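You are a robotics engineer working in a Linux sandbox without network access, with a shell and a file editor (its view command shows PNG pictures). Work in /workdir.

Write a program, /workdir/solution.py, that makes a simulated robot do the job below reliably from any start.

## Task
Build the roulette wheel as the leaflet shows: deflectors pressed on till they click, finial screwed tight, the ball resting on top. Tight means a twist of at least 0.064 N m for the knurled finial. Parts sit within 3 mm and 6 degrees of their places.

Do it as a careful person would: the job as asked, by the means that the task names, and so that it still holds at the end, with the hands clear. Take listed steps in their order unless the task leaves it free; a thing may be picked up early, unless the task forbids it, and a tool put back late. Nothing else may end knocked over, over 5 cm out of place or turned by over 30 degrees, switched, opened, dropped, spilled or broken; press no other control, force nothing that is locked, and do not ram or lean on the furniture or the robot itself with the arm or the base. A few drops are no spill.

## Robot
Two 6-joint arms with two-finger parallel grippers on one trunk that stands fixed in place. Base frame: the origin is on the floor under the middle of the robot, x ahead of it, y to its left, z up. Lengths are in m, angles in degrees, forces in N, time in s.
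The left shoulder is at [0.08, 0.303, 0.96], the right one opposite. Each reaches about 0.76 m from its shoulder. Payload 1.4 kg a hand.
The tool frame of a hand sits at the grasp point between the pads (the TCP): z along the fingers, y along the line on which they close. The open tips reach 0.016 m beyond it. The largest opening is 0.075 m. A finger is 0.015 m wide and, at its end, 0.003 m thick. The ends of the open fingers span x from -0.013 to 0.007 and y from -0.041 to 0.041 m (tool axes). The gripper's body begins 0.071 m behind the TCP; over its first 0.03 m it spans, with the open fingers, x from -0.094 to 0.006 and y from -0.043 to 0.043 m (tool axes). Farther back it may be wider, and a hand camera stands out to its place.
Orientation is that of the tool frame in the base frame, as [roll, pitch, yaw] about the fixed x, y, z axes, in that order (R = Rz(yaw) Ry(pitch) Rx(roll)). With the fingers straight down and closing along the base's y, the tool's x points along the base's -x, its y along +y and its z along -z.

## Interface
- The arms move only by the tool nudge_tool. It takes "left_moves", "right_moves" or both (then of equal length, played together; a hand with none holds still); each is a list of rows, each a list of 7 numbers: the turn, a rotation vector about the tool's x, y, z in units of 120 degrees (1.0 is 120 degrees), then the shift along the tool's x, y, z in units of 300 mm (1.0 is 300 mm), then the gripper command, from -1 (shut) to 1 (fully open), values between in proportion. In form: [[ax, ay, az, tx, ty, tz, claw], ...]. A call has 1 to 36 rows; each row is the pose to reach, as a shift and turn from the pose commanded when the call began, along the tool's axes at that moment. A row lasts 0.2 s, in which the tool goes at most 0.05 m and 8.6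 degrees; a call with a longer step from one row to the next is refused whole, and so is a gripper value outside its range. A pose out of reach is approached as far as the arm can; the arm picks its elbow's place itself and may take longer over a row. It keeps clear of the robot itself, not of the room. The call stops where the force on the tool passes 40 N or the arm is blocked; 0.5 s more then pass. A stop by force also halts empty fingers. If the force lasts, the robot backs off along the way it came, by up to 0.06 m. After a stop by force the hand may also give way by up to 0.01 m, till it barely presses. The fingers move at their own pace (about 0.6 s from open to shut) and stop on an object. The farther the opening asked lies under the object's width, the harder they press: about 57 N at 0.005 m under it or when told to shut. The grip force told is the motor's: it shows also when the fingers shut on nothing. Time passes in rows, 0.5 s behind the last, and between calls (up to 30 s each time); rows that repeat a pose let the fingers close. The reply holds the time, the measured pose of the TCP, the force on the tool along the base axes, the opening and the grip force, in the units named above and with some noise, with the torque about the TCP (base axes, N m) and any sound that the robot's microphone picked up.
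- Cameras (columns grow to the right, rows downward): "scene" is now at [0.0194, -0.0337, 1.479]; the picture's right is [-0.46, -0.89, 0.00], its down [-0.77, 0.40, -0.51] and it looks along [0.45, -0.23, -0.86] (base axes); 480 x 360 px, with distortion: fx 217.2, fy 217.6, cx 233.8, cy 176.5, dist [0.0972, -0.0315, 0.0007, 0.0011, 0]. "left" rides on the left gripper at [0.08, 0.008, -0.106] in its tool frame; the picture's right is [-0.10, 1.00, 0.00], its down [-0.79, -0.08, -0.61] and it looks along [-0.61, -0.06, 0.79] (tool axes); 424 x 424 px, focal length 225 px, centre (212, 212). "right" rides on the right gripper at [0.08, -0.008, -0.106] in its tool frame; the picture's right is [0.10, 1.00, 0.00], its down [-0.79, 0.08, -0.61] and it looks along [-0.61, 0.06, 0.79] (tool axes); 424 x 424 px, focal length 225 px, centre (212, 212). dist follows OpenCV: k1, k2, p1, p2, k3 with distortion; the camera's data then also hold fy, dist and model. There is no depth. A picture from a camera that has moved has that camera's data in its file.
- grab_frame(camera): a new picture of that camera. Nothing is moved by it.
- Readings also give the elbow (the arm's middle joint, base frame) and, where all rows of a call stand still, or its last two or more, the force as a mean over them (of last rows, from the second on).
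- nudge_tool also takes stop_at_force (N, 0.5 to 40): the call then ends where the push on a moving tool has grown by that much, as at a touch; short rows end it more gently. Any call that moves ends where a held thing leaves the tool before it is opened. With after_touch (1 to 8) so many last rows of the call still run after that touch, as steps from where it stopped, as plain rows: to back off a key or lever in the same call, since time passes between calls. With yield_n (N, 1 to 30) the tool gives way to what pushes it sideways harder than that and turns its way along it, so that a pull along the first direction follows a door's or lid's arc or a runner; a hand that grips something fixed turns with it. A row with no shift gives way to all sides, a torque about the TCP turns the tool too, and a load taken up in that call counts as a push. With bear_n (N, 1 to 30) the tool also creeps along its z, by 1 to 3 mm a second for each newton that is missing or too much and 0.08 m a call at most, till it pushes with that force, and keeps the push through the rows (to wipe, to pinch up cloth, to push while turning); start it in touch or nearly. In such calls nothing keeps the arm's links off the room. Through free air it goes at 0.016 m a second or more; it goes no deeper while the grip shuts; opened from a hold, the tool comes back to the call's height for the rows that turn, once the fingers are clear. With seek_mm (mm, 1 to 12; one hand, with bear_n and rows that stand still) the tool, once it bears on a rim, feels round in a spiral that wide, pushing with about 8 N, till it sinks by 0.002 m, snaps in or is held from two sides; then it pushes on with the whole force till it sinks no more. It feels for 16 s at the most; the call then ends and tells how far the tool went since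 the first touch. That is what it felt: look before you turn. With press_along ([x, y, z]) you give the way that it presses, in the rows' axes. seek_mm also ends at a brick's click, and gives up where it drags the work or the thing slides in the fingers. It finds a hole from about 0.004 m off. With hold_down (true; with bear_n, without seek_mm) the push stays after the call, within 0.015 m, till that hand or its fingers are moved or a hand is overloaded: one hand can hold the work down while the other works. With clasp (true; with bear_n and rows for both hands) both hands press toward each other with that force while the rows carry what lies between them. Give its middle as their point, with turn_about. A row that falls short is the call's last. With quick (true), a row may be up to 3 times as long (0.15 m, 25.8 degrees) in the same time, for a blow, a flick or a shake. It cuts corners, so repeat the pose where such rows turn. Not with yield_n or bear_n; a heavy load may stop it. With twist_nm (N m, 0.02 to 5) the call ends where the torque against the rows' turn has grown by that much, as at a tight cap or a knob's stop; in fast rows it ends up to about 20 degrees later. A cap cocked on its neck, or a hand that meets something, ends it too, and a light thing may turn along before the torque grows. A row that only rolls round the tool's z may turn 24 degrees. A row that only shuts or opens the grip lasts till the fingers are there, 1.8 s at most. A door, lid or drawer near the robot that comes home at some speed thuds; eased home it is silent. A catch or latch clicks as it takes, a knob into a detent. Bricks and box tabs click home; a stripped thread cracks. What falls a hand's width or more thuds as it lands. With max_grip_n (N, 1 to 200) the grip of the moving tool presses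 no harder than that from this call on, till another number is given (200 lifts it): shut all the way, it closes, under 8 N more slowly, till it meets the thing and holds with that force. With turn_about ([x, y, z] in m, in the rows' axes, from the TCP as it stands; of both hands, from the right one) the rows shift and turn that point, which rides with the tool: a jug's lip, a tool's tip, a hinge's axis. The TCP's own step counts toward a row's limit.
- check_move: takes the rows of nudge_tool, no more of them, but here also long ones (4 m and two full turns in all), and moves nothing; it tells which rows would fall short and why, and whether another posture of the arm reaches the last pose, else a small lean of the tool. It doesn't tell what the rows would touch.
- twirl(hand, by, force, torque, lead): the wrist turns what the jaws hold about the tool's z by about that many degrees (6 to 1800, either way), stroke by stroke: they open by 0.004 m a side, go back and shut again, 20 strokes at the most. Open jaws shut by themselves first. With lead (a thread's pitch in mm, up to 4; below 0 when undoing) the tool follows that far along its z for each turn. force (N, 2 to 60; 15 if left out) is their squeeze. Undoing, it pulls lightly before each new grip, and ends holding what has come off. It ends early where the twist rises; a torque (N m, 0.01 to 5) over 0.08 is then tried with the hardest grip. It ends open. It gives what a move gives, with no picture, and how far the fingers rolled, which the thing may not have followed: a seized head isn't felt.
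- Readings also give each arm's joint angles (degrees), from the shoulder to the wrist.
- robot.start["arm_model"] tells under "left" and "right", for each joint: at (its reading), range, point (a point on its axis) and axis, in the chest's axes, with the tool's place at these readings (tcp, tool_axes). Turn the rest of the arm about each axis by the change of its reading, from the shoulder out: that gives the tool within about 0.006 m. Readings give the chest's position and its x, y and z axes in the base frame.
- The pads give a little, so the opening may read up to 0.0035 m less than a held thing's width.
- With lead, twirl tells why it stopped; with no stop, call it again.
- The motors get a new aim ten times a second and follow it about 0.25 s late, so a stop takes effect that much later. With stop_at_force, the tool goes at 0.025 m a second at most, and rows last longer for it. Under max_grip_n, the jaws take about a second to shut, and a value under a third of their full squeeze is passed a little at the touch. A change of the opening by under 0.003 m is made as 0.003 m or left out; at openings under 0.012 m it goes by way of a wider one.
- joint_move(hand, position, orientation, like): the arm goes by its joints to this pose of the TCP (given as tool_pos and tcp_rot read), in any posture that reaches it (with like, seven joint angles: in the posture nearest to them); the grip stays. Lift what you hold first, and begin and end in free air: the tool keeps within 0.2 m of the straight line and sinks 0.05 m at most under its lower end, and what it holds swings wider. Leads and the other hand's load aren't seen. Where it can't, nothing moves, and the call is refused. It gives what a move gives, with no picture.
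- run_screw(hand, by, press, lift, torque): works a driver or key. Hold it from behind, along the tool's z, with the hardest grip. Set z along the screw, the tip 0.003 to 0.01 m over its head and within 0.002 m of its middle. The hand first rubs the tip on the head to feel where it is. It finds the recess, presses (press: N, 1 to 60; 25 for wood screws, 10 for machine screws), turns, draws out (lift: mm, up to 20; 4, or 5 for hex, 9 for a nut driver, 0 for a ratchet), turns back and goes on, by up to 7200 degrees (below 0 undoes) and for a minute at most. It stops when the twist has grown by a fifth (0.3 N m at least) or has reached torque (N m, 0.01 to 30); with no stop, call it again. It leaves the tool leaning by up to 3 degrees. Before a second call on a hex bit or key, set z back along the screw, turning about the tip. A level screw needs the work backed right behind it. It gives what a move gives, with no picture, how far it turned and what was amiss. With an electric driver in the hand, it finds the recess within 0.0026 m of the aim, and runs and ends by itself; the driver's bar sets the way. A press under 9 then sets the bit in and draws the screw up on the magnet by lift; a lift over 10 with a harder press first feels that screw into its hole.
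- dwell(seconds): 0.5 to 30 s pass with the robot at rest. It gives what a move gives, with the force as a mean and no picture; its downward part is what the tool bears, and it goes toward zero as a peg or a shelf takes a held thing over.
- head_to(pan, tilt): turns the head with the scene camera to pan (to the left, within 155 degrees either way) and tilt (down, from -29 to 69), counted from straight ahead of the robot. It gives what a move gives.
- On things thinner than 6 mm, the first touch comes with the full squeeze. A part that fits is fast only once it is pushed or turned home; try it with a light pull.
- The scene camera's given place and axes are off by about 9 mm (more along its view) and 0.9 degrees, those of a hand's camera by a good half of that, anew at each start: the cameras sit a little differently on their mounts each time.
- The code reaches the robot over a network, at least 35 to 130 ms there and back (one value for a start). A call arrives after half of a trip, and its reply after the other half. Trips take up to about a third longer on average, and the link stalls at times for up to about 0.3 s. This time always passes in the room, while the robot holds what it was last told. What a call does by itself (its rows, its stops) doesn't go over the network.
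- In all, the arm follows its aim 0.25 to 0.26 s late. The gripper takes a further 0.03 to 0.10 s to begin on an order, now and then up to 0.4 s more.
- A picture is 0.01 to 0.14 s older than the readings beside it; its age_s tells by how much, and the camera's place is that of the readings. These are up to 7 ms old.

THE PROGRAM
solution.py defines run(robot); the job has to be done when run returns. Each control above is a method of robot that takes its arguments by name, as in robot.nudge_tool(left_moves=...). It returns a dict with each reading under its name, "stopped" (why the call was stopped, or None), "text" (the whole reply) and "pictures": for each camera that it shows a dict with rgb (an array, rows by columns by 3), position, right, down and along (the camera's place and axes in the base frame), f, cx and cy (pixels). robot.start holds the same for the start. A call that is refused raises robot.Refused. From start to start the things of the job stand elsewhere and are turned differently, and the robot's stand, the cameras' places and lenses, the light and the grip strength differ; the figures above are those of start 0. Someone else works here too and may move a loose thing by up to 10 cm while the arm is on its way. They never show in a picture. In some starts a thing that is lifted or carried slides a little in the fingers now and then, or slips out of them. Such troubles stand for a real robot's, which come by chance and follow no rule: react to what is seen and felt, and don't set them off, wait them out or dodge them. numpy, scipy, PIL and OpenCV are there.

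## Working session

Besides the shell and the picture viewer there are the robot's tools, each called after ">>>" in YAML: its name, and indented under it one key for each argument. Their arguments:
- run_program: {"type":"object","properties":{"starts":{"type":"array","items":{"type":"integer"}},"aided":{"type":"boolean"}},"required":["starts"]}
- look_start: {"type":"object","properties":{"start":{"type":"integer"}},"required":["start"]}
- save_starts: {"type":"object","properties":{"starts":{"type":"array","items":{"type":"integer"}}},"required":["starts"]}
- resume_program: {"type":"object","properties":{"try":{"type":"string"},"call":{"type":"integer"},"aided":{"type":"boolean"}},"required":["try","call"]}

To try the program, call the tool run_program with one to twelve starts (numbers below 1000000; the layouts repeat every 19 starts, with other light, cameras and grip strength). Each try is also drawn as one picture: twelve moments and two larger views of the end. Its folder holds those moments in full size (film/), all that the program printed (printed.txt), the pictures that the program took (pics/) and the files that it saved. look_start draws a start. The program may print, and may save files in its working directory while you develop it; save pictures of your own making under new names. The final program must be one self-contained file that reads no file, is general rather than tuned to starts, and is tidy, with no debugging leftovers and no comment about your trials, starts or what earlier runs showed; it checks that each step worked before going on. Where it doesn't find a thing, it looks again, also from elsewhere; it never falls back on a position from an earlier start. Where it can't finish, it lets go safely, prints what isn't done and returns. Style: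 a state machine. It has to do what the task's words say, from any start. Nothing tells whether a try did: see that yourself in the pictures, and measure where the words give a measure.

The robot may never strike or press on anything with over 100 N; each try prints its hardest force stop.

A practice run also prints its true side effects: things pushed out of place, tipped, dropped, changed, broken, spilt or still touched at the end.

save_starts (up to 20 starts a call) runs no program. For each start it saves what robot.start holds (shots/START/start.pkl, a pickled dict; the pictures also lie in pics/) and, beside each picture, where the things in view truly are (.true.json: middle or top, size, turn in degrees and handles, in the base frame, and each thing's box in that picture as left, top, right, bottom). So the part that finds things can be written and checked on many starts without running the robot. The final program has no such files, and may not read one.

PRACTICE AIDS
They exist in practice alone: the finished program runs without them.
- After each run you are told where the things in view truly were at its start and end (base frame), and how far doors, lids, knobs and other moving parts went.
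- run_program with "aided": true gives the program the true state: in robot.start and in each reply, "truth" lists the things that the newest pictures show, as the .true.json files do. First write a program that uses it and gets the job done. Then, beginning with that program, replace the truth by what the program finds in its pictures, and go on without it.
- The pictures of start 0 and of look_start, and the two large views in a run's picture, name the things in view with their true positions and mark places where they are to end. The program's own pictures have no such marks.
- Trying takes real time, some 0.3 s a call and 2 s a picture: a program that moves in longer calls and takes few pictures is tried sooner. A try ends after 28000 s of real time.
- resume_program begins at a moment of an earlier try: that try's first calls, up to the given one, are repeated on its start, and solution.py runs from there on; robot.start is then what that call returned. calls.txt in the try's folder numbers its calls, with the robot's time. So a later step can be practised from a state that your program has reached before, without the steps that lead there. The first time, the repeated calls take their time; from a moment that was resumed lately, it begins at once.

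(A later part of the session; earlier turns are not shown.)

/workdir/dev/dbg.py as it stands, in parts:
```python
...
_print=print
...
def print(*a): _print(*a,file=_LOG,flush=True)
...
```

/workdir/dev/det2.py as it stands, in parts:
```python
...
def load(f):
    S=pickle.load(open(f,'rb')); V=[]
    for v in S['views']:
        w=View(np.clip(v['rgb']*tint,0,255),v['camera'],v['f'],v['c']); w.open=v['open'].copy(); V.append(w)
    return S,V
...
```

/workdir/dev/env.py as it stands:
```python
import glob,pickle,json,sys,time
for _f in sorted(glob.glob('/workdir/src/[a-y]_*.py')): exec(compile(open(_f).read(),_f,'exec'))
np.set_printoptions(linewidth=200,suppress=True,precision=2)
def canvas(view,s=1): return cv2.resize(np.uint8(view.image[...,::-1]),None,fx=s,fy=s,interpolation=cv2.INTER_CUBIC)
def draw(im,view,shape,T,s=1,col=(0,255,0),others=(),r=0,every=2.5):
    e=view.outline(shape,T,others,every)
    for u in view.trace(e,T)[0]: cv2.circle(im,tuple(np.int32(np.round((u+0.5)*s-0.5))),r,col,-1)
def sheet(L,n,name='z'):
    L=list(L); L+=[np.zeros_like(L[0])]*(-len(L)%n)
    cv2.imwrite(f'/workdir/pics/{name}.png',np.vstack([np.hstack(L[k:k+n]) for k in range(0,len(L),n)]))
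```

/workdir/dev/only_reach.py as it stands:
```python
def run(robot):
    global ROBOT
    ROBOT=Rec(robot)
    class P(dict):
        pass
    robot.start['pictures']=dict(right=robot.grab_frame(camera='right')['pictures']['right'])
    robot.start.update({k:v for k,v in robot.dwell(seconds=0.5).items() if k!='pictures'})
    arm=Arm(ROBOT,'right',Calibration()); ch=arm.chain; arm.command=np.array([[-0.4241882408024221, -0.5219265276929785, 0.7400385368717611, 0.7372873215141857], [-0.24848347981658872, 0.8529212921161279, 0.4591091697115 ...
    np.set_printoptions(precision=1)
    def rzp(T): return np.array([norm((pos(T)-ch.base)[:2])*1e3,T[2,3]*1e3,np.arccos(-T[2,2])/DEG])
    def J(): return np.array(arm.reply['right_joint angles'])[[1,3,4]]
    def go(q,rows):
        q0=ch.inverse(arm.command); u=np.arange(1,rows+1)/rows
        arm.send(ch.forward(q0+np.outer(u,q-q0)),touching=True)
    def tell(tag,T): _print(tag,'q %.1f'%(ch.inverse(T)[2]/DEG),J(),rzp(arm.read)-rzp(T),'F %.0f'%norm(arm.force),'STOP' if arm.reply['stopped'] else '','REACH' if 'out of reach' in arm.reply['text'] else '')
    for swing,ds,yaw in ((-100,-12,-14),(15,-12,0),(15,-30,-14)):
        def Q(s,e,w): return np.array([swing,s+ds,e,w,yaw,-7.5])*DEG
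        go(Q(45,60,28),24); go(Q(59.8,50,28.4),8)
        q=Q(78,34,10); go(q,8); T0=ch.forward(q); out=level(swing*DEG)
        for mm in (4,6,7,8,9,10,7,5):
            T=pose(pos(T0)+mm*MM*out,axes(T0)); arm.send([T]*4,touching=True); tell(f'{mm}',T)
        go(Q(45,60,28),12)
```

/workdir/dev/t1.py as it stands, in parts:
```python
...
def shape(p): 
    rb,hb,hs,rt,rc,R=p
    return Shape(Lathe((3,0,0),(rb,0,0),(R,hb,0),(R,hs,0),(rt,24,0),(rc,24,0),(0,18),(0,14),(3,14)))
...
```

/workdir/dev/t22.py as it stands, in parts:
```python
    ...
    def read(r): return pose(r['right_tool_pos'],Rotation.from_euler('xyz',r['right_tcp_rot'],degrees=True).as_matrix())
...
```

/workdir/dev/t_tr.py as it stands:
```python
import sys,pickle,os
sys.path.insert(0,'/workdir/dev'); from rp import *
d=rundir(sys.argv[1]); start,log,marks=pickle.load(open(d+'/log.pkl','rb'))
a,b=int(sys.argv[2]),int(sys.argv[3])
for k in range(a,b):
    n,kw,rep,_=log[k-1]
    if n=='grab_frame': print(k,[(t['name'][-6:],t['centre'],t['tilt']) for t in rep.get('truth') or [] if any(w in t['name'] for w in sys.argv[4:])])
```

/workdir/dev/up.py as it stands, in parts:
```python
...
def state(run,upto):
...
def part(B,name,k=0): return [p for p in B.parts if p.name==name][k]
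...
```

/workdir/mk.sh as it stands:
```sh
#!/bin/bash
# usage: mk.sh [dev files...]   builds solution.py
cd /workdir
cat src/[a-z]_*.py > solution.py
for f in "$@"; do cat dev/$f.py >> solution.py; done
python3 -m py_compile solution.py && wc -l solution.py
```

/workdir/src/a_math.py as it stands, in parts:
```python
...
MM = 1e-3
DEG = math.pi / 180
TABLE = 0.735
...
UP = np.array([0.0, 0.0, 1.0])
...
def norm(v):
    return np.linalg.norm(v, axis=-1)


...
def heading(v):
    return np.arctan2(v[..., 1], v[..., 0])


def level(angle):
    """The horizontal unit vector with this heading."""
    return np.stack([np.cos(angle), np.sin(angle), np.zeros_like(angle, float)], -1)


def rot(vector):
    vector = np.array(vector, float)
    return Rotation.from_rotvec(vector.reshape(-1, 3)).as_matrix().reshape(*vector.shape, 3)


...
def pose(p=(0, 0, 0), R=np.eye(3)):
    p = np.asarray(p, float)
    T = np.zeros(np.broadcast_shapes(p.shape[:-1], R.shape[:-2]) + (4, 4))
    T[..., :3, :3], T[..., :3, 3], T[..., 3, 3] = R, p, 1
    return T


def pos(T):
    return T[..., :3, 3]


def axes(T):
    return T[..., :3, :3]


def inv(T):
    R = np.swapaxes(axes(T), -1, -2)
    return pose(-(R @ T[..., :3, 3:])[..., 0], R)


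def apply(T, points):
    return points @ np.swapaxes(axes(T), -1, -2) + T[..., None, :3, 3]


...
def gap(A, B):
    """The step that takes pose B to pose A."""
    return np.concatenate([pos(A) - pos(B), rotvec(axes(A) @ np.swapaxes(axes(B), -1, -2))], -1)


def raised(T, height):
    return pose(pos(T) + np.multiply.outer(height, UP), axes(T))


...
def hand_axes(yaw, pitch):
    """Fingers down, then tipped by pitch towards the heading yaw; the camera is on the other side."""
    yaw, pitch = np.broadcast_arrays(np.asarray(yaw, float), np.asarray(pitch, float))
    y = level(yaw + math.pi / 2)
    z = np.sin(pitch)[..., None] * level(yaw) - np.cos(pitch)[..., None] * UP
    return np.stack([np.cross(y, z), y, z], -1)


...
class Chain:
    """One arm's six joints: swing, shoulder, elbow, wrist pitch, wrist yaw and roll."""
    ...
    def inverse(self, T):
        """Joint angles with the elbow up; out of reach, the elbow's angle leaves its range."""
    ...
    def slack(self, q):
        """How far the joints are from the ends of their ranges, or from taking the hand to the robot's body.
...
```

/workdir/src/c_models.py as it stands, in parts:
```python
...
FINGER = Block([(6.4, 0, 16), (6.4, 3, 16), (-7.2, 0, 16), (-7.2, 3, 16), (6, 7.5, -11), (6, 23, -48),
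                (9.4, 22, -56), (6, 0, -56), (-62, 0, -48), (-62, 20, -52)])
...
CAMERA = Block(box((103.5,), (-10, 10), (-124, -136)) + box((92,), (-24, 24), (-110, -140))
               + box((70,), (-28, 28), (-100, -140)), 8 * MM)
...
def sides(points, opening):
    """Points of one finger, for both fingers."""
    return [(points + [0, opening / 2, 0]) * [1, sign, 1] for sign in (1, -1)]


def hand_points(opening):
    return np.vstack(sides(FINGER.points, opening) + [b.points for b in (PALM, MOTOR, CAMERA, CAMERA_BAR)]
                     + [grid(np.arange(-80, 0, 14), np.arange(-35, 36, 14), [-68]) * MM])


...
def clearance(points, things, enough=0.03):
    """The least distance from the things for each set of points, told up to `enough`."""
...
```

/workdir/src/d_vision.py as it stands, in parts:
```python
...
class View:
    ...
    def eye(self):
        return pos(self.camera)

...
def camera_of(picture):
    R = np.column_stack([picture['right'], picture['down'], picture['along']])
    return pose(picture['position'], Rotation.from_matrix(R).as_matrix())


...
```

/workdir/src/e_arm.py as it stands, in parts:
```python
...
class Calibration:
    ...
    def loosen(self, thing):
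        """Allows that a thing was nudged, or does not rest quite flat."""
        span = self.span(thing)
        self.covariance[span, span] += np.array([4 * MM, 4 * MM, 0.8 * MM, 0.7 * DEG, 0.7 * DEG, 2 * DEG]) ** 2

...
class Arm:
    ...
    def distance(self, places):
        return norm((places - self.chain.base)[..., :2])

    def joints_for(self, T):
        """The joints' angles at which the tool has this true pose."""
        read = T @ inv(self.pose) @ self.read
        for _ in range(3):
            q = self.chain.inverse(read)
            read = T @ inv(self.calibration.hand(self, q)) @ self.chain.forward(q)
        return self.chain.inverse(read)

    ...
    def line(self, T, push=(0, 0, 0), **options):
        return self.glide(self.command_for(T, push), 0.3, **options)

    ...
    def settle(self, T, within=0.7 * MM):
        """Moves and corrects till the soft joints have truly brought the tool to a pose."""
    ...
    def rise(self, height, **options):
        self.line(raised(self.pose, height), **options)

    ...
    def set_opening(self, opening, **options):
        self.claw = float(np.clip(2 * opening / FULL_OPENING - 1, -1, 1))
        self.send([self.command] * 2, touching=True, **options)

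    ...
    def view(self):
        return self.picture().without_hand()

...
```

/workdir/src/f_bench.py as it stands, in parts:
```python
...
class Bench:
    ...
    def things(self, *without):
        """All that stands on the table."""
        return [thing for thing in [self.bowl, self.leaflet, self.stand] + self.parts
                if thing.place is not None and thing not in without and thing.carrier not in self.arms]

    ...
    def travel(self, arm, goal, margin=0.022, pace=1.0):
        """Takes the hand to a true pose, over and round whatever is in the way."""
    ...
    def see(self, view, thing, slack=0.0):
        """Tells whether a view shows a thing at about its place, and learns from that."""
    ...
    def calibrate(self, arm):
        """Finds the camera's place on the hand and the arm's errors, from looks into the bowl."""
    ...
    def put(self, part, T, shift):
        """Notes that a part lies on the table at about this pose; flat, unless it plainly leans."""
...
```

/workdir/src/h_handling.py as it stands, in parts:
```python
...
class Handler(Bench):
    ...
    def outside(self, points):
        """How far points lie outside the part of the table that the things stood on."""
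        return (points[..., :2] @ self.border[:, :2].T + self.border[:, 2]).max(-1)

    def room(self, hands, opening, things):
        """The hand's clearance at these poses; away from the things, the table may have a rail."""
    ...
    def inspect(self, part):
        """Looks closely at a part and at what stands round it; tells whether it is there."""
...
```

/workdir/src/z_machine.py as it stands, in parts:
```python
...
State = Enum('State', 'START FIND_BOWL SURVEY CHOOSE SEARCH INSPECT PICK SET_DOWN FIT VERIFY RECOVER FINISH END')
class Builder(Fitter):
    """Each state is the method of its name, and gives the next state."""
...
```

>>> resume_program:
  try: "047_start63"
  call: 400
  aided: true

```text
start 63: the program crashed; ended at 659 s after 3 calls; force stops 0; side effects: none; picture: runs/055_start63/film.png
truly, at the start (base frame, m): roulette bowl middle [0.499, 0.032, 0.797], turned -45.0 degrees; white spacer middle [0.548, -0.156, 0.741], turned -107.0 degrees; ball bearing middle [0.607, -0.228, 0.74], turned 77.0 degrees; numbered wheel middle [0.738, -0.074, 0.752], turned -43.0 degrees; wooden cone middle [0.317, 0.171, 0.749], turned 38.0 degrees; brass turret middle [0.245, 0.106, 0.747], turned 91.0 degrees; cross handle middle [0.441, 0.262, 0.74], turned -38.0 degrees; red collar middle [0.39, 0.315, 0.738], turned 74.0 degrees; knurled finial middle [0.452, 0.38, 0.747], turned 109.0 degrees; diamond deflector middle [0.312, 0.377, 0.74], turned 73.0 degrees; diamond deflector middle [0.542, 0.225, 0.74], turned 100.0 degrees; diamond deflector middle [0.238, 0.391, 0.74], turned 163.0 degrees; diamond deflector middle [0.27, 0.288, 0.74], turned -15.0 degrees
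truly, at the end (base frame, m): roulette bowl middle [0.498, 0.032, 0.797], turned -45.0 degrees; ball bearing middle [0.499, 0.032, 0.76], turned 57.0 degrees; numbered wheel middle [0.75, -0.07, 0.752], turned -40.0 degrees; wooden cone middle [0.317, 0.171, 0.749], turned 38.0 degrees; brass turret middle [0.245, 0.106, 0.747], turned 91.0 degrees; cross handle middle [0.441, 0.262, 0.74], turned -38.0 degrees; red collar middle [0.39, 0.315, 0.738], turned 74.0 degrees; knurled finial middle [0.452, 0.38, 0.747], turned 109.0 degrees; diamond deflector middle [0.425, 0.105, 0.79], turned -45.0 degrees; diamond deflector middle [0.425, -0.042, 0.79], turned 135.0 degrees; diamond deflector middle [0.572, -0.042, 0.79], turned 138.0 degrees; ball stand middle [0.607, -0.141, 0.741], turned -31.0 degrees; roulette leaflet middle [0.787, 0.198, 0.868], turned -39.0 degrees
Traceback (most recent call last):
  File "solution.py", line 2352, in run
    go(Q(45,60,28),24); go(Q(59.8,50,28.4),8)
    ~~^^^^^^^^^^^^^^^^
  File "solution.py", line 2348, in go
    arm.send(ch.forward(q0+np.outer(u,q-q0)),touching=True)
    ~~~~~~~~^^^^^^^^^^^^^^^^^^^^^^^^^^^^^^^^^^^^^^^^^^^^^^^
  File "solution.py", line 1128, in send
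    self.take(self.robot.nudge_tool(**{self.side + '_moves': rows.tolist()}, **options))
              ~~~~~~~~~~~~~~~~~~~~~^^^^^^^^^^^^^^^^^^^^^^^^^^^^^^^^^^^^^^^^^^^^^^^^^^^^
  File "solution.py", line 2289, in call
    try: rep=getattr(s.r,name)(**kw)
             ~~~~~~~~~~~~~~~~~^^^^^^
Refused: row 1 steps farther than a row can; nothing moved
```

```bash
cd /workdir && sed -i 's/go(Q(45,60,28),24)/go(Q(45,60,28),36)/; s/((-100,-12,-14),(15,-12,0),(15,-30,-14))/((15,-12,0),(15,-30,-14),(-60,-12,-14),(15,-12,-14))/' dev/only_reach.py && ./mk.sh dbg only_reach
```

```text
2356 solution.py
```

>>> resume_program:
  try: "047_start63"
  call: 400
  aided: true

```text
start 63: the program crashed; ended at 759 s after 47 calls; force stops 1, the hardest at 40 N; side effects: none; picture: runs/056_start63/film.png
truly, at the start (base frame, m): roulette bowl middle [0.499, 0.032, 0.797], turned -45.0 degrees; white spacer middle [0.548, -0.156, 0.741], turned -107.0 degrees; ball bearing middle [0.607, -0.228, 0.74], turned 77.0 degrees; numbered wheel middle [0.738, -0.074, 0.752], turned -43.0 degrees; wooden cone middle [0.317, 0.171, 0.749], turned 38.0 degrees; brass turret middle [0.245, 0.106, 0.747], turned 91.0 degrees; cross handle middle [0.441, 0.262, 0.74], turned -38.0 degrees; red collar middle [0.39, 0.315, 0.738], turned 74.0 degrees; knurled finial middle [0.452, 0.38, 0.747], turned 109.0 degrees; diamond deflector middle [0.312, 0.377, 0.74], turned 73.0 degrees; diamond deflector middle [0.542, 0.225, 0.74], turned 100.0 degrees; diamond deflector middle [0.238, 0.391, 0.74], turned 163.0 degrees; diamond deflector middle [0.27, 0.288, 0.74], turned -15.0 degrees
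truly, at the end (base frame, m): roulette bowl middle [0.498, 0.032, 0.797], turned -45.0 degrees; ball bearing middle [0.499, 0.032, 0.76], turned 57.0 degrees; numbered wheel middle [0.75, -0.07, 0.752], turned -40.0 degrees; wooden cone middle [0.317, 0.171, 0.749], turned 38.0 degrees; brass turret middle [0.245, 0.106, 0.747], turned 91.0 degrees; cross handle middle [0.441, 0.262, 0.74], turned -38.0 degrees; red collar middle [0.39, 0.315, 0.738], turned 74.0 degrees; knurled finial middle [0.452, 0.38, 0.747], turned 109.0 degrees; diamond deflector middle [0.425, 0.105, 0.79], turned -45.0 degrees; diamond deflector middle [0.425, -0.042, 0.79], turned 135.0 degrees; diamond deflector middle [0.572, -0.042, 0.79], turned 138.0 degrees; ball stand middle [0.607, -0.141, 0.741], turned -31.0 degrees; roulette leaflet middle [0.787, 0.198, 0.868], turned -39.0 degrees
4 q 28.3 [67.6 30.2 11.2] [0.2 7.3 1.1] F 5  
6 q 24.4 [69.4 27.8 12.9] [-1.5 -2.9 -0.1] F 4  
7 q 21.7 [69.9 25.2 13.7] [0.  9.8 1.3] F 5  
8 q 17.4 [71.9 26.9 15.6] [ -9.  -36.7  -4.5] F 19  
9 q 13.5 [73.8 27.3 17.4] [-17.  -68.3  -8.5] F 29  
10 q 13.0 [73.5 27.9 16.9] [-18.  -67.9  -8.3] F 25  
7 q 21.7 [72.8 23.7 15.3] [ -1.4 -19.8  -1.7] F 5  
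5 q 26.5 [68.8 28.  12.6] [-0.1  3.6  0.6] F 2  
4 q 29.1 [49.7 30.4 11.5] [-1.6  3.2  0.4] F 3  
6 q 26.0 [51.1 28.3 12.5] [-1.1 -0.4  0. ] F 4  
7 q 24.1 [52.1 25.8 13.6] [-1.6  3.6  0.5] F 3  
8 q 21.7 [53.2 23.6 14.6] [-1.9  4.8  0.6] F 3  
9 q 18.1 [54.3 22.4 15.8] [-0.8 -3.9 -0.5] F 6  
10 q 13.6 [57.5 19.1 19.2] [  2.8 -29.3  -3.7] F 3  
7 q 24.1 [53.3 24.4 14.8] [ 0.2 -3.9 -0.5] F 2  
5 q 27.6 [51.7 27.6 13.6] [ 0.5 -6.7 -1. ] F 3  
4 q 28.3 [67.8 30.  11.8] [-1.2  2.9  0.3] F 3  
6 q 24.4 [70.  25.8 14.1] [-1.1  2.   0.2] F 3  
7 q 21.7 [71.6 22.4 15.6] [-0.2  4.2  0.5] F 2  
8 q 17.4 [72.9 19.8 16.8] [-0.5  3.2  0.4] F 1  
9 q 13.5 [73.8 18.1 17.8] [-1.1  2.7  0.3] F 2  
10 q 13.0 [73.9 18.2 17.8] [-2.4  0.5  0. ] F 1  
7 q 21.7 [72.  23.3 15.5] [-1.2 -7.5 -0.8] F 2  
5 q 26.5 [70.2 26.3 13.9] [-0.4 -4.9 -0.5] F 3  
4 q 28.3 [67.8 29.4 12.1] [-0.1  7.   0.7] F 5  
6 q 24.4 [69.7 26.4 13.6] [-0.9  2.   0.2] F 3  
7 q 21.7 [70.3 24.7 14.6] [-1.2  4.7  0.3] F 6  
8 q 17.4 [72.9 27.9 17.2] [-15.7 -60.9  -7.7] F 29  
9 q 13.5 [76.3 25.4 20.4] [-23.3 -92.9 -11.7] F 3 STOP 
Traceback (most recent call last):
  File "solution.py", line 2355, in run
    T=pose(pos(T0)+mm*MM*out,axes(T0)); arm.send([T]*4,touching=True); tell(f'{mm}',T)
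                                        ~~~~~~~~^^^^^^^^^^^^^^^^^^^^^
  File "solution.py", line 1128, in send
    self.take(self.robot.nudge_tool(**{self.side + '_moves': rows.tolist()}, **options))
              ~~~~~~~~~~~~~~~~~~~~~^^^^^^^^^^^^^^^^^^^^^^^^^^^^^^^^^^^^^^^^^^^^^^^^^^^^
  File "solution.py", line 2289, in call
    try: rep=getattr(s.r,name)(**kw)
             ~~~~~~~~~~~~~~~~~^^^^^^
Refused: row 1 steps farther than a row can; nothing moved
```

```bash
cd /workdir && cat dev/ov.py | head -40; python3 dev/ov.py 047_start63 130 380:wheel 382:wheel 386:wheel 390:wheel; python3 dev/t_tr.py 63 376 400 wheel | cut -c1-150
```

```text
"""ov.py run size call[:name][@] ... : overlay sheet; red prior, green found; size>0 zooms on the thing (half width px)"""
exec(open('/workdir/dev/env.py').read())
import os
r=sys.argv[1]; d=sorted(glob.glob(f'/workdir/runs/*_start{r}'))[-1] if r.isdigit() else f'/workdir/runs/{r}'
start,log,marks=pickle.load(open(d+'/log.pkl','rb'))
if os.path.exists(d+'/marks.pkl'): marks=pickle.load(open(d+'/marks.pkl','rb'))
half=int(sys.argv[2]); L=[]; S=400
for a in sys.argv[3:]:
    bare=a.endswith('@'); a=a.rstrip('@'); n,_,name=a.partition(':'); n=int(n)
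    while log[n-1][0]!='grab_frame': n-=1
    p=list(log[n-1][2]['pictures'].values())[0]; M=[m for m in marks or [] if m[0]==n and name in m[1]]
    c=np.array([212.,212]); h=212
    if half:
        h=half; c=np.array([218.,180])
        if M:
            v=View(p['rgb'],M[0][2],p['f'],(p['cx']-.5,p['cy']-.5)); sh=BOWL if M[0][1]=='bowl' else KINDS[M[0][1]].shape
            if M[0][1]!='bowl': c=v.project(apply(M[0][4],sh.centre[None]))[0]
    s=S/2/h; A=np.array([[-s,0,S/2+s*c[0]],[0,-s,S/2+s*c[1]]])
    im=cv2.warpAffine(np.uint8(255*(p['rgb'][...,::-1]/255)**0.8),A,(S,S),flags=cv2.INTER_CUBIC)
    for m in [] if bare else M:
        v=View(p['rgb'],m[2],p['f'],(p['cx']-.5,p['cy']-.5)); sh=BOWL if m[1]=='bowl' else KINDS[m[1]].shape
        for T,col in ((m[3],(0,0,255)),(m[4],(0,255,0))):
            for u in v.trace(v.outline(sh,T),T)[0]@A[:,:2].T+A[:,2]: cv2.circle(im,tuple(np.int32(np.round(u))),1 if s>2 else 0,col,-1)
    cv2.putText(im,f'{n} '+' '.join(f'{m[1][:4]}{m[5]:.2f}' for m in M),(3,15),0,0.5,(0,255,255)); L.append(im)
sheet(L,min(4,len(L)))Traceback (most recent call last):
  File "/workdir/dev/t_tr.py", line 3, in <module>
    d=rundir(sys.argv[1]); start,log,marks=pickle.load(open(d+'/log.pkl','rb'))
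                                                       ~~~~^^^^^^^^^^^^^^^^^^^
FileNotFoundError: [Errno 2] No such file or directory: '/workdir/runs/056_start63/log.pkl'
```

View /workdir/pics/z.png

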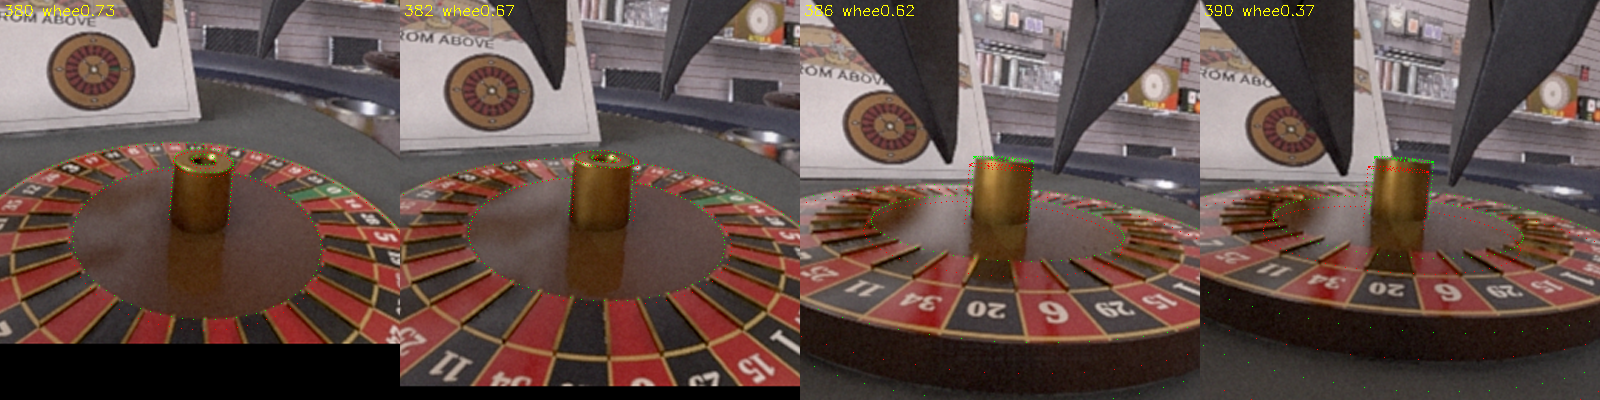

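```bash
cd /workdir && cat > /tmp/a.py <<'E'
exec(open('/workdir/dev/env.py').read())
np.set_printoptions(precision=1)
for r in ('047_start63','047_start64','047_start50','044_start51'):
    start,log,_=pickle.load(open(f'/workdir/runs/{r}/log.pkl','rb'))
    def rd(rep,s): return pose(rep[s+'_tool_pos'],Rotation.from_euler('xyz',rep[s+'_tcp_rot'],degrees=True).as_matrix())
    M={s:inv(rd(start,s))@camera_of(start['pictures'][s]) for s in('left','right')}
    last={}; D=[]
    for k,(n,kw,rep,_) in enumerate(log,1):
        if n=='nudge_tool' and 'refused' not in rep:
            for s in M:
                if s+'_moves' in kw: last[s]=rep
        if n=='grab_frame' and kw['camera']!='scene':
            s=kw['camera']; T=camera_of(rep['pictures'][s])@inv(M[s]); g=gap(T,rd(last[s],s))
            D.append((k,norm(g[:3])*1e3,norm(g[3:])/DEG,g[2]*1e3,last[s][s+'_joint angles'][3]))
    D=np.array(D); print(r,len(D),np.percentile(D[:,1],[50,75,90,97,100]),np.percentile(D[:,2],[50,90,100])); print('  ',[(int(d[0]),round(d[3],1),int(d[4])) for d in D if d[1]>1.2])
p=[rep for n,kw,rep,_ in log if n=='grab_frame'][-1]; print({k:v for k,v in p.items() if k not in('pictures','truth')},{k:v for k,v in list(p['pictures'].values())[0].items() if k!='rgb'})
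E
python3 /tmp/a.py 2>&1 | sed 's/np.float64//g' | cut -c1-900
```

```text
047_start63 266 [1.1 1.4 2.  2.4 6.2] [0.1 0.1 0.9]
   [(10, (-1.3), 54), (14, (-0.3), 93), (21, (0.7), 52), (36, (1.0), 63), (41, (-0.2), 65), (43, (-0.6), 65), (49, (-0.6), 53), (55, (0.5), 52), (64, (0.1), 119), (67, (1.3), 55), (72, (0.2), 137), (85, (0.0), 131), (87, (-0.2), 133), (89, (0.0), 134), (91, (-0.4), 134), (96, (-0.2), 75), (99, (0.4), 86), (113, (-1.0), 53), (116, (0.3), 61), (118, (-0.1), 64), (120, (-0.4), 64), (123, (-0.1), 64), (129, (0.1), 52), (132, (-0.0), 65), (141, (-0.2), 66), (146, (-0.2), 66), (151, (-0.8), 53), (153, (-0.4), 132), (191, (-0.3), 48), (195, (-0.5), 63), (200, (-0.4), 64), (205, (-0.4), 51), (207, (-0.1), 134), (212, (-0.0), 149), (214, (0.1), 150), (216, (-0.2), 150), (219, (-0.2), 147), (237, (0.6), 53), (251, (1.1), 61), (341, (0.4), 52), (345, (0.2), 56), (348, (0.4), 54), (382, (0.7), 33), (386, (-1.4), 30), (390, (-5.5), 25), (408, (1.1), 28), (426, (0.9), 26), (434, (-1.2), 27), (441, (4.
047_start64 222 [1.1 1.4 1.7 2.  2.4] [0.1 0.2 0.3]
   [(10, (-0.3), 45), (14, (-0.6), 72), (28, (0.3), 85), (34, (0.1), 130), (40, (1.0), 54), (52, (0.1), 129), (54, (0.5), 47), (56, (0.3), 137), (62, (1.2), 50), (65, (-0.1), 108), (88, (1.2), 53), (93, (-0.0), 46), (96, (1.2), 47), (119, (-0.4), 90), (121, (-0.7), 93), (132, (-0.7), 62), (135, (-0.1), 74), (153, (-0.2), 74), (163, (-0.1), 74), (170, (-0.2), 75), (175, (-0.7), 65), (180, (-1.1), 105), (182, (-1.5), 106), (184, (-0.8), 107), (189, (-1.2), 107), (194, (-0.3), 52), (196, (-0.3), 66), (205, (-0.5), 67), (213, (-0.4), 66), (217, (-0.5), 67), (224, (-0.4), 56), (231, (-0.9), 110), (233, (-0.5), 111), (235, (-0.6), 112), (237, (-0.8), 112), (242, (-0.7), 37), (244, (-1.2), 53), (253, (-1.0), 53), (260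, (-0.7), 49), (270, (-0.5), 53), (276, (-0.8), 53), (281, (-0.9), 41), (286, (1.0), 51), (302, (0.2), 72), (313, (-1.2), 72), (316, (1.1), 46), (325, (1.1), 58), (351, (1.2), 50),
047_start50 166 [0.8 1.2 1.6 1.8 2.3] [0.1 0.1 0.3]
   [(44, (-0.8), 50), (66, (-0.2), 50), (68, (-0.3), 53), (70, (-0.6), 53), (72, (-1.0), 54), (88, (-0.3), 93), (90, (-0.2), 94), (92, (-0.3), 95), (94, (-0.3), 95), (121, (0.0), 98), (128, (-0.5), 90), (135, (-0.3), 104), (137, (-0.3), 106), (139, (-0.2), 106), (141, (-0.5), 106), (146, (-0.3), 97), (148, (-0.4), 106), (151, (-0.4), 108), (156, (-0.6), 99), (158, (0.0), 62), (163, (-0.1), 57), (167, (-0.1), 56), (174, (0.3), 137), (180, (-0.1), 138), (201, (-0.4), 52), (203, (-0.5), 51), (207, (-0.2), 56), (233, (0.3), 58), (256, (-0.4), 74), (259, (-0.5), 76), (308, (-0.4), 112), (310, (-0.2), 114), (312, (-0.3), 115), (319, (-0.2), 115), (387, (-0.6), 110), (389, (-0.2), 113), (396, (-0.4), 114), (534, (-0.3), 57), (536, (-0.3), 60), (539, (-0.2), 61), (541, (-0.7), 62), (574, (-0.4), 90), (577, (-0.7), 100), (581, (-0.3), 104), (586, (-0.4), 104), (674, (-0.4), 101)]
044_start51 190 [0.8 1.4 1.7 2.2 2.8] [0.1 0.2 0.2]
   [(12, (0.3), 50), (19, (-0.1), 57), (21, (0.5), 55), (25, (0.1), 69), (32, (0.0), 106), (40, (-0.5), 55), (46, (0.7), 54), (57, (0.1), 117), (92, (0.0), 121), (109, (0.3), 71), (121, (-0.2), 89), (123, (-0.0), 90), (125, (0.2), 90), (127, (0.0), 91), (132, (1.0), 50), (140, (-0.1), 64), (149, (0.1), 65), (155, (0.2), 52), (162, (-0.0), 145), (164, (0.6), 147), (167, (0.1), 147), (169, (-0.1), 147), (174, (-0.1), 31), (178, (-0.0), 50), (187, (0.4), 51), (195, (0.0), 51), (205, (-0.0), 52), (210, (0.2), 39), (217, (-0.0), 37), (219, (0.1), 41), (223, (-0.4), 41), (226, (0.3), 39), (357, (-1.1), 61), (366, (-0.9), 57), (390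, (0.5), 66), (498, (0.1), 51), (510, (0.1), 66), (513, (0.0), 67), (521, (0.3), 52), (528, (-0.2), 102), (530, (0.0), 103), (532, (0.2), 104), (536, (-0.2), 104), (569, (-0.1), 58), (571, (-0.2), 61), (573, (-0.1), 61), (577, (-0.1), 61), (627, (0.8), 50), (629, (-0.
{'stopped': None, 'text': 'taken', 'taken': ''} {'position': array([ 0.4, -0.1,  1. ]), 'right': array([-0.5,  0.9, -0. ]), 'down': array([0.3, 0.2, 0.9]), 'along': array([ 0.8,  0.5, -0.3]), 'f': 225.1, 'cx': 212.0, 'cy': 212.0, 'age_s': 0.023, 'call': 953}
```

```bash
cd /workdir && cat dev/only_survey.py; cat layouts.txt | head -5 | cut -c1-600; python3 - <<'E'
exec(open('/workdir/dev/env.py').read())
import json
ch=Chain([0.06,-0.3,0.96])
for el in (13.8,22,25,28):
    out=[]
    for p in (50,55,60,63,65,67,69,72):
        R=hand_axes(0,p*DEG); rs=np.arange(0.6,0.8,0.0005)
        # lower tip corner 4 mm under the hub's top
        corner=np.array([6.4*MM,0,16*MM]); T=pose(np.column_stack([0.06+rs,-0.3+0*rs,0*rs+TABLE+0.030])-R@corner,R)
        ok=ch.inverse(T)[:,2]>el*DEG; k=np.where(ok)[0][-1]
        out.append(f'{p}:{rs[k]:.4f}/{(apply(T[k],CAMERA.corners)[:,2].min()-TABLE)*1e3:.0f}')
    print(el,*out)
E
```

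```text
Builder.on_choose=lambda self: State.END
--- 0 [-27.3, 59.6] [0.3164, 0.3472, 0.9707] [0.1586, -0.5402, 1.0134] [0.0, -0.0, 0.9599]
  roulette bowl        [0.434, -0.383, 0.797] [0.278, 0.278, 0.124] yaw -90.0 tilt 0 
  white spacer         [0.35, -0.636, 0.741] [0.022, 0.022, 0.012] yaw 166.0 tilt 0 
  ball bearing         [0.315, -0.682, 0.74] [0.03, 0.03, 0.01] yaw -172.0 tilt 0 
  numbered wheel       [0.505, -0.65, 0.752] [0.17, 0.17, 0.034] yaw -94.0 tilt 0 
13.8 50:0.7000/45 55:0.7170/31 60:0.7325/16 63:0.7405/7 65:0.7455/1 67:0.7500/-5 69:0.7545/-10 72:0.7600/-19
22 50:0.6985/45 55:0.7160/31 60:0.7310/16 63:0.7390/7 65:0.7440/1 67:0.7490/-5 69:0.7530/-10 72:0.7585/-19
25 50:0.6975/45 55:0.7145/31 60:0.7300/16 63:0.7380/7 65:0.7430/1 67:0.7475/-5 69:0.7520/-10 72:0.7575/-19
28 50:0.6960/45 55:0.7130/31 60:0.7285/16 63:0.7365/7 65:0.7415/1 67:0.7460/-5 69:0.7505/-10 72:0.7560/-19
```

```bash
cd /workdir && cat > dev/only_cam.py <<'E'

def _choose(self):
    if not self.bowl_found: return State.FIND_BOWL
    if self.border is None: return State.SURVEY
    arm=self.arms[0]; self.calibrate(arm); ch=arm.chain
    wheel=[p for p in self.parts if p.name=='wheel'][0]; self.inspect(wheel); _print('wheel',pos(wheel.pose),arm.distance(pos(wheel.pose)))
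    def lowest(T): return (apply(T,CAMERA.corners)[:,2].min()-TABLE)*1e3
    for pitch in (66,75,88):
        best=None
        for sw in np.arange(-60,80,2)*DEG:
            for r in np.arange(0.58,0.74,0.01):
                T=pose(ch.base*[1,1,0]+r*level(sw)+TABLE*UP,hand_axes(sw,pitch*DEG)); T=raised(T,-lowest(T)*MM)
                pts=apply(T,hand_points(0.03)); cam=apply(T,CAMERA.corners)
                sc=min(clearance(pts,self.things(),0.05),-self.outside(cam).max()+0.03)
                q=arm.joints_for(T)
                if ch.slack(q)>5*DEG and q[2]>48*DEG and (best is None or sc>best[0]): best=(sc,T)
        _print('pitch',pitch,'room',best[0],pos(best[1])); T=best[1]
        self.travel(arm,raised(T,0.05)); arm.settle(raised(T,0.012))
        for d in range(8,-34,-3):
            arm.line(raised(T,d*MM),touching=True); P=arm.pose
            _print('  ',d,'cam %.1f tip %.1f pitch %.1f'%(lowest(P),(apply(P,sides(FINGER.corners,arm.opening)[0])[:,2].min()-TABLE)*1e3,np.arccos(-P[2,2])/DEG),'Fz %.1f'%arm.force[2])
            if arm.force[2]>7: break
        arm.line(raised(T,0.05),touching=True)
    radial=heading(pos(wheel.pose)-ch.base); arm.set_opening(0.0)
    for rw,side in ((0.078,0),(0.060,0),(0.060,5),(0.056,-22),(0.036,0)):
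        R=hand_axes(radial,52*DEG); p=pos(wheel.pose)-rw*level(radial+side*DEG)+0.010*UP
        T=pose(p-R@np.array([6.4*MM,0,16*MM]),R); self.travel(arm,raised(T,0.035),margin=0.01); arm.settle(raised(T,0.012)); self.see(arm.view(),wheel); out=[]
        for d in range(6,-20,-3):
            arm.line(raised(T,d*MM),touching=True); out.append('%.1f/%.0f'%((arm.pose[2,3]-T[2,3])*1e3,arm.force[2]))
            if arm.force[2]>3.5: break
        _print('fret',rw,side,*out); arm.view(); arm.line(raised(T,0.035),touching=True)
    return State.END
Builder.on_choose=_choose
E
./mk.sh dbg only_cam
```

```text
2366 solution.py
```

>>> run_program:
  starts: [2]
  aided: true

```text
start 2: the program ran to its end; ended at 1643 s after 1193 calls; force stops 0; side effects: none; picture: runs/057_start2/film.png
truly, at the start (base frame, m): roulette bowl middle [0.535, 0.002, 0.797], turned -45.0 degrees; white spacer middle [0.703, -0.256, 0.741], turned 141.0 degrees; ball bearing middle [0.602, -0.245, 0.74], turned 100.0 degrees; numbered wheel middle [0.789, -0.128, 0.752], turned -52.0 degrees; wooden cone middle [0.316, 0.107, 0.749], turned -19.0 degrees; brass turret middle [0.508, 0.237, 0.747], turned -134.0 degrees; cross handle middle [0.447, 0.208, 0.74], turned -48.0 degrees; red collar middle [0.393, 0.105, 0.738], turned -134.0 degrees; roulette ball middle [0.672, -0.194, 0.753], turned -46.0 degrees; knurled finial middle [0.272, 0.349, 0.747], turned -32.0 degrees; diamond deflector middle [0.389, 0.294, 0.74], turned 169.0 degrees; diamond deflector middle [0.406, 0.15, 0.74], turned 99.0 degrees; diamond deflector middle [0.287, 0.235, 0.74], turned -167.0 degrees; diamond deflector middle [0.353, 0.249, 0.74], turned 111.0 degrees; roulette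 leaflet middle [0.68, 0.302, 0.868], turned -47.0 degrees
truly, at the end (base frame, m): roulette bowl middle [0.535, 0.002, 0.797], turned -45.0 degrees; ball bearing middle [0.602, -0.245, 0.74], turned 100.0 degrees; numbered wheel middle [0.79, -0.128, 0.752], turned -52.0 degrees; wooden cone middle [0.316, 0.107, 0.749], turned -19.0 degrees; brass turret middle [0.508, 0.237, 0.747], turned -134.0 degrees; cross handle middle [0.447, 0.208, 0.74], turned -48.0 degrees; knurled finial middle [0.272, 0.349, 0.747], turned -32.0 degrees; diamond deflector middle [0.389, 0.294, 0.74], turned 169.0 degrees; diamond deflector middle [0.287, 0.235, 0.74], turned -167.0 degrees; diamond deflector middle [0.353, 0.249, 0.74], turned 111.0 degrees
1 0.31 0.83]
   8 cam 9.8 tip 101.6 pitch 88.0 Fz 0.2
   5 cam 4.8 tip 96.2 pitch 87.8 Fz 1.8
   2 cam 3.0 tip 94.4 pitch 87.8 Fz 0.8
   -1 cam -1.0 tip 90.3 pitch 87.7 Fz 2.2
   -4 cam -1.0 tip 91.0 pitch 88.3 Fz 0.6
   -7 cam -0.6 tip 91.6 pitch 88.5 Fz 1.0
   -10 cam -0.5 tip 92.3 pitch 88.8 Fz 0.4
   -13 cam -1.4 tip 91.4 pitch 88.9 Fz 5.5
   -16 cam -1.6 tip 91.4 pitch 89.1 Fz 5.1
   -19 cam -2.2 tip 91.3 pitch 89.4 Fz 7.1
fret 0.078 0 5.2/-0 2.6/-1 0.6/0 0.5/1 -0.7/2 -0.1/0 -0.7/2 -1.2/2 -1.5/2
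fret 0.06 0 8.9/1 3.5/0 1.1/-0 -0.3/-0 -0.9/2 -0.7/-1 -1.5/2 -0.6/-0 -1.9/2
fret 0.06 5 3.1/1 3.5/1 0.1/1 -0.4/2 0.3/0 -0.3/1 -0.3/1 -1.4/2 -0.9/3
fret 0.056 -22 4.2/1 5.4/1 4.9/-1 -0.0/3 -0.2/1 0.0/1 -0.7/3 -1.0/3 -1.1/3
wheel [ 0.79 -0.13  0.74] 0.7491222239203774
pitch 66 room 0.018124463317903478 [ 0.74 -0.15  0.78]
   8 cam 12.4 tip 46.6 pitch 66.8 Fz -1.3
   5 cam 9.2 tip 42.1 pitch 66.4 Fz 0.3
   2 cam 5.8 tip 38.4 pitch 66.3 Fz 0.4
   -1 cam 3.5 tip 37.0 pitch 66.6 Fz 1.4
   -4 cam 0.3 tip 33.0 pitch 66.3 Fz 0.9
   -7 cam -0.7 tip 32.6 pitch 66.5 Fz 1.7
   -10 cam -1.3 tip 32.2 pitch 66.6 Fz 4.1
   -13 cam -1.2 tip 32.1 pitch 66.5 Fz 4.6
   -16 cam -1.4 tip 30.9 pitch 66.2 Fz 6.4
   -19 cam -2.3 tip 30.0 pitch 66.2 Fz 8.2
pitch 75 room 0.019686911429046515 [0.42 0.31 0.8 ]
   8 cam 5.9 tip 63.0 pitch 74.9 Fz -0.2
   5 cam 4.4 tip 62.4 pitch 75.2 Fz 0.3
   2 cam 1.0 tip 58.2 pitch 74.9 Fz 0.5
   -1 cam 0.0 tip 58.1 pitch 75.2 Fz 0.7
   -4 cam 0.8 tip 59.8 pitch 75.5 Fz -0.6
   -7 cam -0.9 tip 58.1 pitch 75.5 Fz 3.7
   -10 cam -1.1 tip 57.3 pitch 75.3 Fz 6.4
   -13 cam -0.3 tip 58.3 pitch 75.4 Fz 4.9
   -16 cam -1.2 tip 56.9 pitch 75.2 Fz 6.8
   -19 cam -1.3 tip 57.1 pitch 75.3 Fz 7.3
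pitch 88 room 0.026293216946703835 [0.41 0.31 0.83]
   8 cam 10.1 tip 101.8 pitch 88.0 Fz 0.4
   5 cam 6.8 tip 98.3 pitch 87.9 Fz 0.1
   2 cam 4.0 tip 95.4 pitch 87.8 Fz 0.3
   -1 cam -1.2 tip 90.1 pitch 87.7 Fz 4.3
   -4 cam -0.9 tip 90.6 pitch 87.9 Fz 0.0
   -7 cam -0.9 tip 91.0 pitch 88.2 Fz 0.9
   -10 cam -1.7 tip 90.6 pitch 88.5 Fz 9.3
fret 0.078 0 12.8/1 6.5/-0 4.4/1 -0.1/0 0.3/-1 -0.4/0 -0.9/1 -1.2/2 -1.8/3
fret 0.06 0 7.0/0 1.3/1 0.6/1 0.0/1 0.0/2 -0.2/2 -0.4/1 -1.0/2 -0.5/2
fret 0.06 5 6.1/0 4.0/1 0.5/0 0.1/1 0.0/1 -0.0/2 -0.9/2 -0.7/2 -0.7/2
fret 0.056 -22 7.1/0 6.5/1 2.6/1 0.3/-1 0.6/-1 -1.0/2 -1.1/1 -0.6/1 -1.2/2
left ['deflector', 'deflector', 'deflector', 'deflector', 'spacer', 'bearing', 'wheel', 'cone', 'turret', 'cross', 'collar', 'finial', 'ball'] cpu 252
```

```bash
cd /workdir && cat > dev/only_pinch.py <<'E'

def _choose(self):
    if not self.bowl_found: return State.FIND_BOWL
    if self.border is None: return State.SURVEY
    Builder.on_recover=lambda self: State.END
    arm=self.arms[0]; self.calibrate(arm); ch=arm.chain
    wheel=[p for p in self.parts if p.name=='wheel'][0]; self.inspect(wheel); _print('wheel',pos(wheel.pose),arm.distance(pos(wheel.pose)))
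    def truth():
        T=[r for n,kw,r,_ in ROBOT.log if n=='grab_frame'][-1]['truth']; return np.array([t['centre'] for t in T if 'wheel' in t['name']][0])
    radial=heading(pos(wheel.pose)-ch.base); R=hand_axes(radial,62*DEG); corner=np.array([6.4*MM,0,16*MM])
    for short,force in ((2,10),(4,10),(6,10),(7,10),(8,10),(9,10),(6,25),(7,5),(6,200)):
        def goal(h=0): return pose(pos(wheel.pose)+(0.030+h)*UP-short*MM*level(radial)-R@corner,R)
        self.travel(arm,goal(0.03),margin=0.008); arm.set_opening(0.04)
        for h in (0.012,0,0):
            self.calibration.loosen(wheel) if h else 0; self.see(arm.view(),wheel); arm.settle(goal(h),0.6*MM)
        self.see(arm.view(),wheel); a=truth(); d=(apply(arm.pose,corner[None])[0]-pos(wheel.pose))
        arm.set_opening(0,max_grip_n=force); w=arm.opening; arm.view(); b=truth()
        arm.line(pose(pos(arm.pose)-0.012*level(radial),axes(arm.pose)),touching=True); arm.view(); c=truth(); w2=arm.opening
        if arm.opening>0.01: arm.line(pose(pos(arm.pose)+0.012*level(radial),axes(arm.pose)),touching=True)
        arm.set_opening(0.04); arm.rise(0.03); self.put(wheel,wheel.pose,0.01); self.see(arm.view(),wheel)
        _print(short,force,'at %.1f %.1f'%(d@level(radial)*1e3,d[2]*1e3),'w %.1f %.1f'%(w*1e3,w2*1e3),'moved %.0f %.0f'%((b-a)@level(radial)*1e3,(c-b)@level(radial)*1e3))
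    return State.END
Builder.on_choose=_choose
E
./mk.sh dbg only_pinch; grep -E "^---|wheel" layouts.txt | awk '/^---/{s=$2} /wheel/{gsub(/[\[\],]/,""); r=sqrt(($3-0.06)^2+($4+0.3)^2); l=sqrt(($3-0.06)^2+($4-0.3)^2); printf "%s:%.3f/%.3f ",s,r,l}'
```

```text
2356 solution.py
0:0.566/1.049 1:0.545/1.056 2:0.749/0.845 3:0.516/1.028 4:0.564/1.073 5:0.573/1.064 6:0.715/0.774 7:0.709/0.862 8:0.604/1.089 9:0.644/1.092 10:0.597/1.046 11:0.554/1.057 12:0.532/1.015 13:0.730/0.836 14:0.515/1.017 15:0.568/1.088 16:0.581/1.058 17:0.645/1.104 18:0.498/0.970 
```

>>> run_program:
  starts: [9]
  aided: true

```text
start 9: the program ran to its end; ended at 392 s after 290 calls; force stops 0; side effects: none; picture: runs/058_start9/film.png
truly, at the start (base frame, m): roulette bowl middle [0.446, -0.32, 0.797], turned -87.0 degrees; white spacer middle [0.433, -0.596, 0.741], turned 105.0 degrees; ball bearing middle [0.305, -0.555, 0.74], turned 125.0 degrees; numbered wheel middle [0.601, -0.649, 0.752], turned 105.0 degrees; wooden cone middle [0.438, -0.068, 0.756], turned 70.0 degrees; brass turret middle [0.601, -0.092, 0.747], turned 179.0 degrees; cross handle middle [0.502, -0.121, 0.74], turned -92.0 degrees; red collar middle [0.509, -0.027, 0.738], turned -147.0 degrees; roulette ball middle [0.386, -0.509, 0.753], turned -88.0 degrees; knurled finial middle [0.316, -0.062, 0.747], turned 155.0 degrees; diamond deflector middle [0.607, -0.033, 0.74], turned -48.0 degrees; diamond deflector middle [0.406, -0.123, 0.74], turned -66.0 degrees; diamond deflector middle [0.423, 0.034, 0.74], turned -105.0 degrees; ball stand middle [0.386, -0.509, 0.741], turned -88.0 degrees
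truly, at the end (base frame, m): roulette bowl middle [0.446, -0.32, 0.797], turned -87.0 degrees; white spacer middle [0.433, -0.596, 0.741], turned 105.0 degrees; numbered wheel middle [0.672, -0.69, 0.752], turned 104.0 degrees; wooden cone middle [0.438, -0.068, 0.756], turned 70.0 degrees; brass turret middle [0.601, -0.092, 0.747], turned 179.0 degrees; cross handle middle [0.502, -0.121, 0.74], turned -92.0 degrees; red collar middle [0.509, -0.027, 0.738], turned -147.0 degrees; knurled finial middle [0.316, -0.062, 0.747], turned 155.0 degrees; diamond deflector middle [0.607, -0.033, 0.74], turned -48.0 degrees; diamond deflector middle [0.423, 0.034, 0.74], turned -105.0 degrees; ball stand middle [0.386, -0.509, 0.741], turned -88.0 degrees; roulette leaflet middle [0.743, -0.311, 0.868], turned -90.0 degrees
wheel [ 0.6  -0.65  0.73] 0.6459476578285798
2 10 at -2.6 29.6 w 23.7 23.8 moved 0 -11
4 10 at -4.0 30.6 w 23.7 9.8 moved 0 1
6 10 at -6.4 29.8 w 0.0 0.0 moved 12 0
7 10 at -7.2 30.1 w 0.0 0.0 moved 9 0
8 10 at -7.9 30.0 w 0.0 0.0 moved 9 0
9 10 at -9.5 29.6 w 0.0 0.0 moved 7 0
6 25 at -6.5 29.5 w 0.0 0.0 moved 12 0
7 5 at -7.5 29.4 w 0.0 0.0 moved 10 0
6 200 at -6.0 30.4 w 0.0 0.0 moved 23 0
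left ['deflector', 'deflector', 'deflector', 'deflector', 'spacer', 'bearing', 'wheel', 'cone', 'turret', 'cross', 'collar', 'finial', 'ball'] cpu 86
```

```bash
cd /workdir && grep -n "STATE" runs/057_start2/log.txt | head -6 && cat > dev/t_push.py <<'E'
exec(open('/workdir/dev/up.py').read())
B=state('057_start2',int(sys.argv[1])); arm=B.arms[0]; w=part(B,'wheel')
for p in B.parts:
    if p.name in('spacer','bearing','deflector')+tuple(sys.argv[2:]): p.place=None
print(pos(w.pose),arm.distance(pos(w.pose)),arm in B.calibrated)
radial=heading(pos(w.pose)-arm.chain.base); others=B.things(w)
P=hand_points(0); nf=2*len(FINGER.points)
res=[]
for side in (1,-1):
  for roll in (45,60,75,90,105):
    for pitch in range(62,80,2):
      for a in (0,5,10,15,20):
        for h in (0.026,0.029):
            R=hand_axes(radial+side*a*DEG,pitch*DEG); best=None
            for s in (1,-1):
                Q=R@rot([0,0,s*roll*DEG])
                if Q[:,0]@level(radial+side*math.pi/2)>0: R2=Q
            n=level(radial+side*(a+90)*DEG); fw=level(radial+side*a*DEG)
            tips=np.vstack(sides(FINGER.corners[:4],0))@R2.T; k=(tips@n-1.0*tips[:,2]).argmax()
            T=pose(pos(w.pose)+h*UP-0.0122*n+0.004*fw-tips[k],R2); d=level(radial+side*(a+90+12)*DEG)
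            L=np.arange(-0.006,0.07,0.003); Ts=pose(pos(T)+np.outer(L,d),R2); q=arm.joints_for(Ts)
            pts=apply(Ts,P); room=np.minimum(clearance(pts,others),pts[...,2].min(-1)-TABLE)
            wp=apply(pose(pos(w.pose)+np.outer(np.maximum(L,0),d),np.eye(3)),w.shape.points); wr=clearance(wp,others)
            ok=(q[:,2]>25*DEG)&(arm.chain.slack(q)>3*DEG)&(room>0.005)&(wr>0.005); m=np.argmin(ok) if not ok.all() else len(L)
            if m>3: res.append((arm.distance(pos(w.pose))-arm.distance(pos(w.pose)+L[m-1]*d),side,roll,pitch,a,h,L[m-1],room[:m].min(),q[:m,2].min()/DEG))
res.sort(reverse=True)
for s in(1,-1):
  for r in [r for r in res if r[1]==s][:7]: print('gain %.4f side %d roll %d pitch %d a %d h %.3f L %.3f room %.4f elbow %.0f'%r)
E
OMP_NUM_THREADS=1 python3 dev/t_push.py 60
```

```text
1:STATE START 13 0.00 cpu 0 #0
2:STATE FIND_BOWL 13 4.50 cpu 0 #4
7:STATE CHOOSE 13 25.40 cpu 2 #14
8:STATE SURVEY 13 25.40 cpu 2 #14
115:STATE CHOOSE 13 182.00 cpu 44 #74
122:STATE RECOVER 13 355.90 cpu 67 #195Traceback (most recent call last):
  File "/workdir/dev/t_push.py", line 5, in <module>
    print(pos(w.pose),arm.distance(pos(w.pose)),arm in B.calibrated)
          ~~~^^^^^^^^
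  File "/workdir/src/a_math.py", line 66, in pos
    return T[..., :3, 3]
           ~^^^^^^^^^^^^
TypeError: 'NoneType' object is not subscriptable
```

```bash
cd /workdir && OMP_NUM_THREADS=1 python3 dev/t_push.py 77; OMP_NUM_THREADS=1 python3 dev/t_push.py 77 ball
```

```text
inspect
  File "sol", line 1781, in inspect
  File "sol", line 1388, in close_view
  File "sol", line 1328, in look_at
  File "sol", line 1296, in travel
  File "sol", line 1155, in swing
  File "sol", line 1128, in send
  File "sol", line 2290, in call
  File "/workdir/dev/rp.py", line 11, in call
    assert n==name,(n,name,s.k)
           ^^^^^^^
AssertionError: ('grab_frame', 'nudge_tool', 76)

left ['deflector', 'deflector', 'deflector', 'deflector', 'spacer', 'bearing', 'wheel', 'cone', 'turret', 'cross', 'collar', 'finial', 'ball'] cpu 43
[ 0.79 -0.13  0.74] 0.749695907892733 True
gain 0.0018 side 1 roll 90 pitch 64 a 0 h 0.029 L 0.009 room 0.0054 elbow 27
gain 0.0006 side 1 roll 90 pitch 64 a 0 h 0.026 L 0.003 room 0.0062 elbow 26
[ 0.79 -0.13  0.74] 0.749695907892733 True
gain 0.0018 side 1 roll 90 pitch 64 a 0 h 0.029 L 0.009 room 0.0054 elbow 27
gain 0.0006 side 1 roll 90 pitch 64 a 0 h 0.026 L 0.003 room 0.0062 elbow 26
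gain 0.0113 side -1 roll 60 pitch 70 a 0 h 0.029 L 0.069 room 0.0055 elbow 30
```

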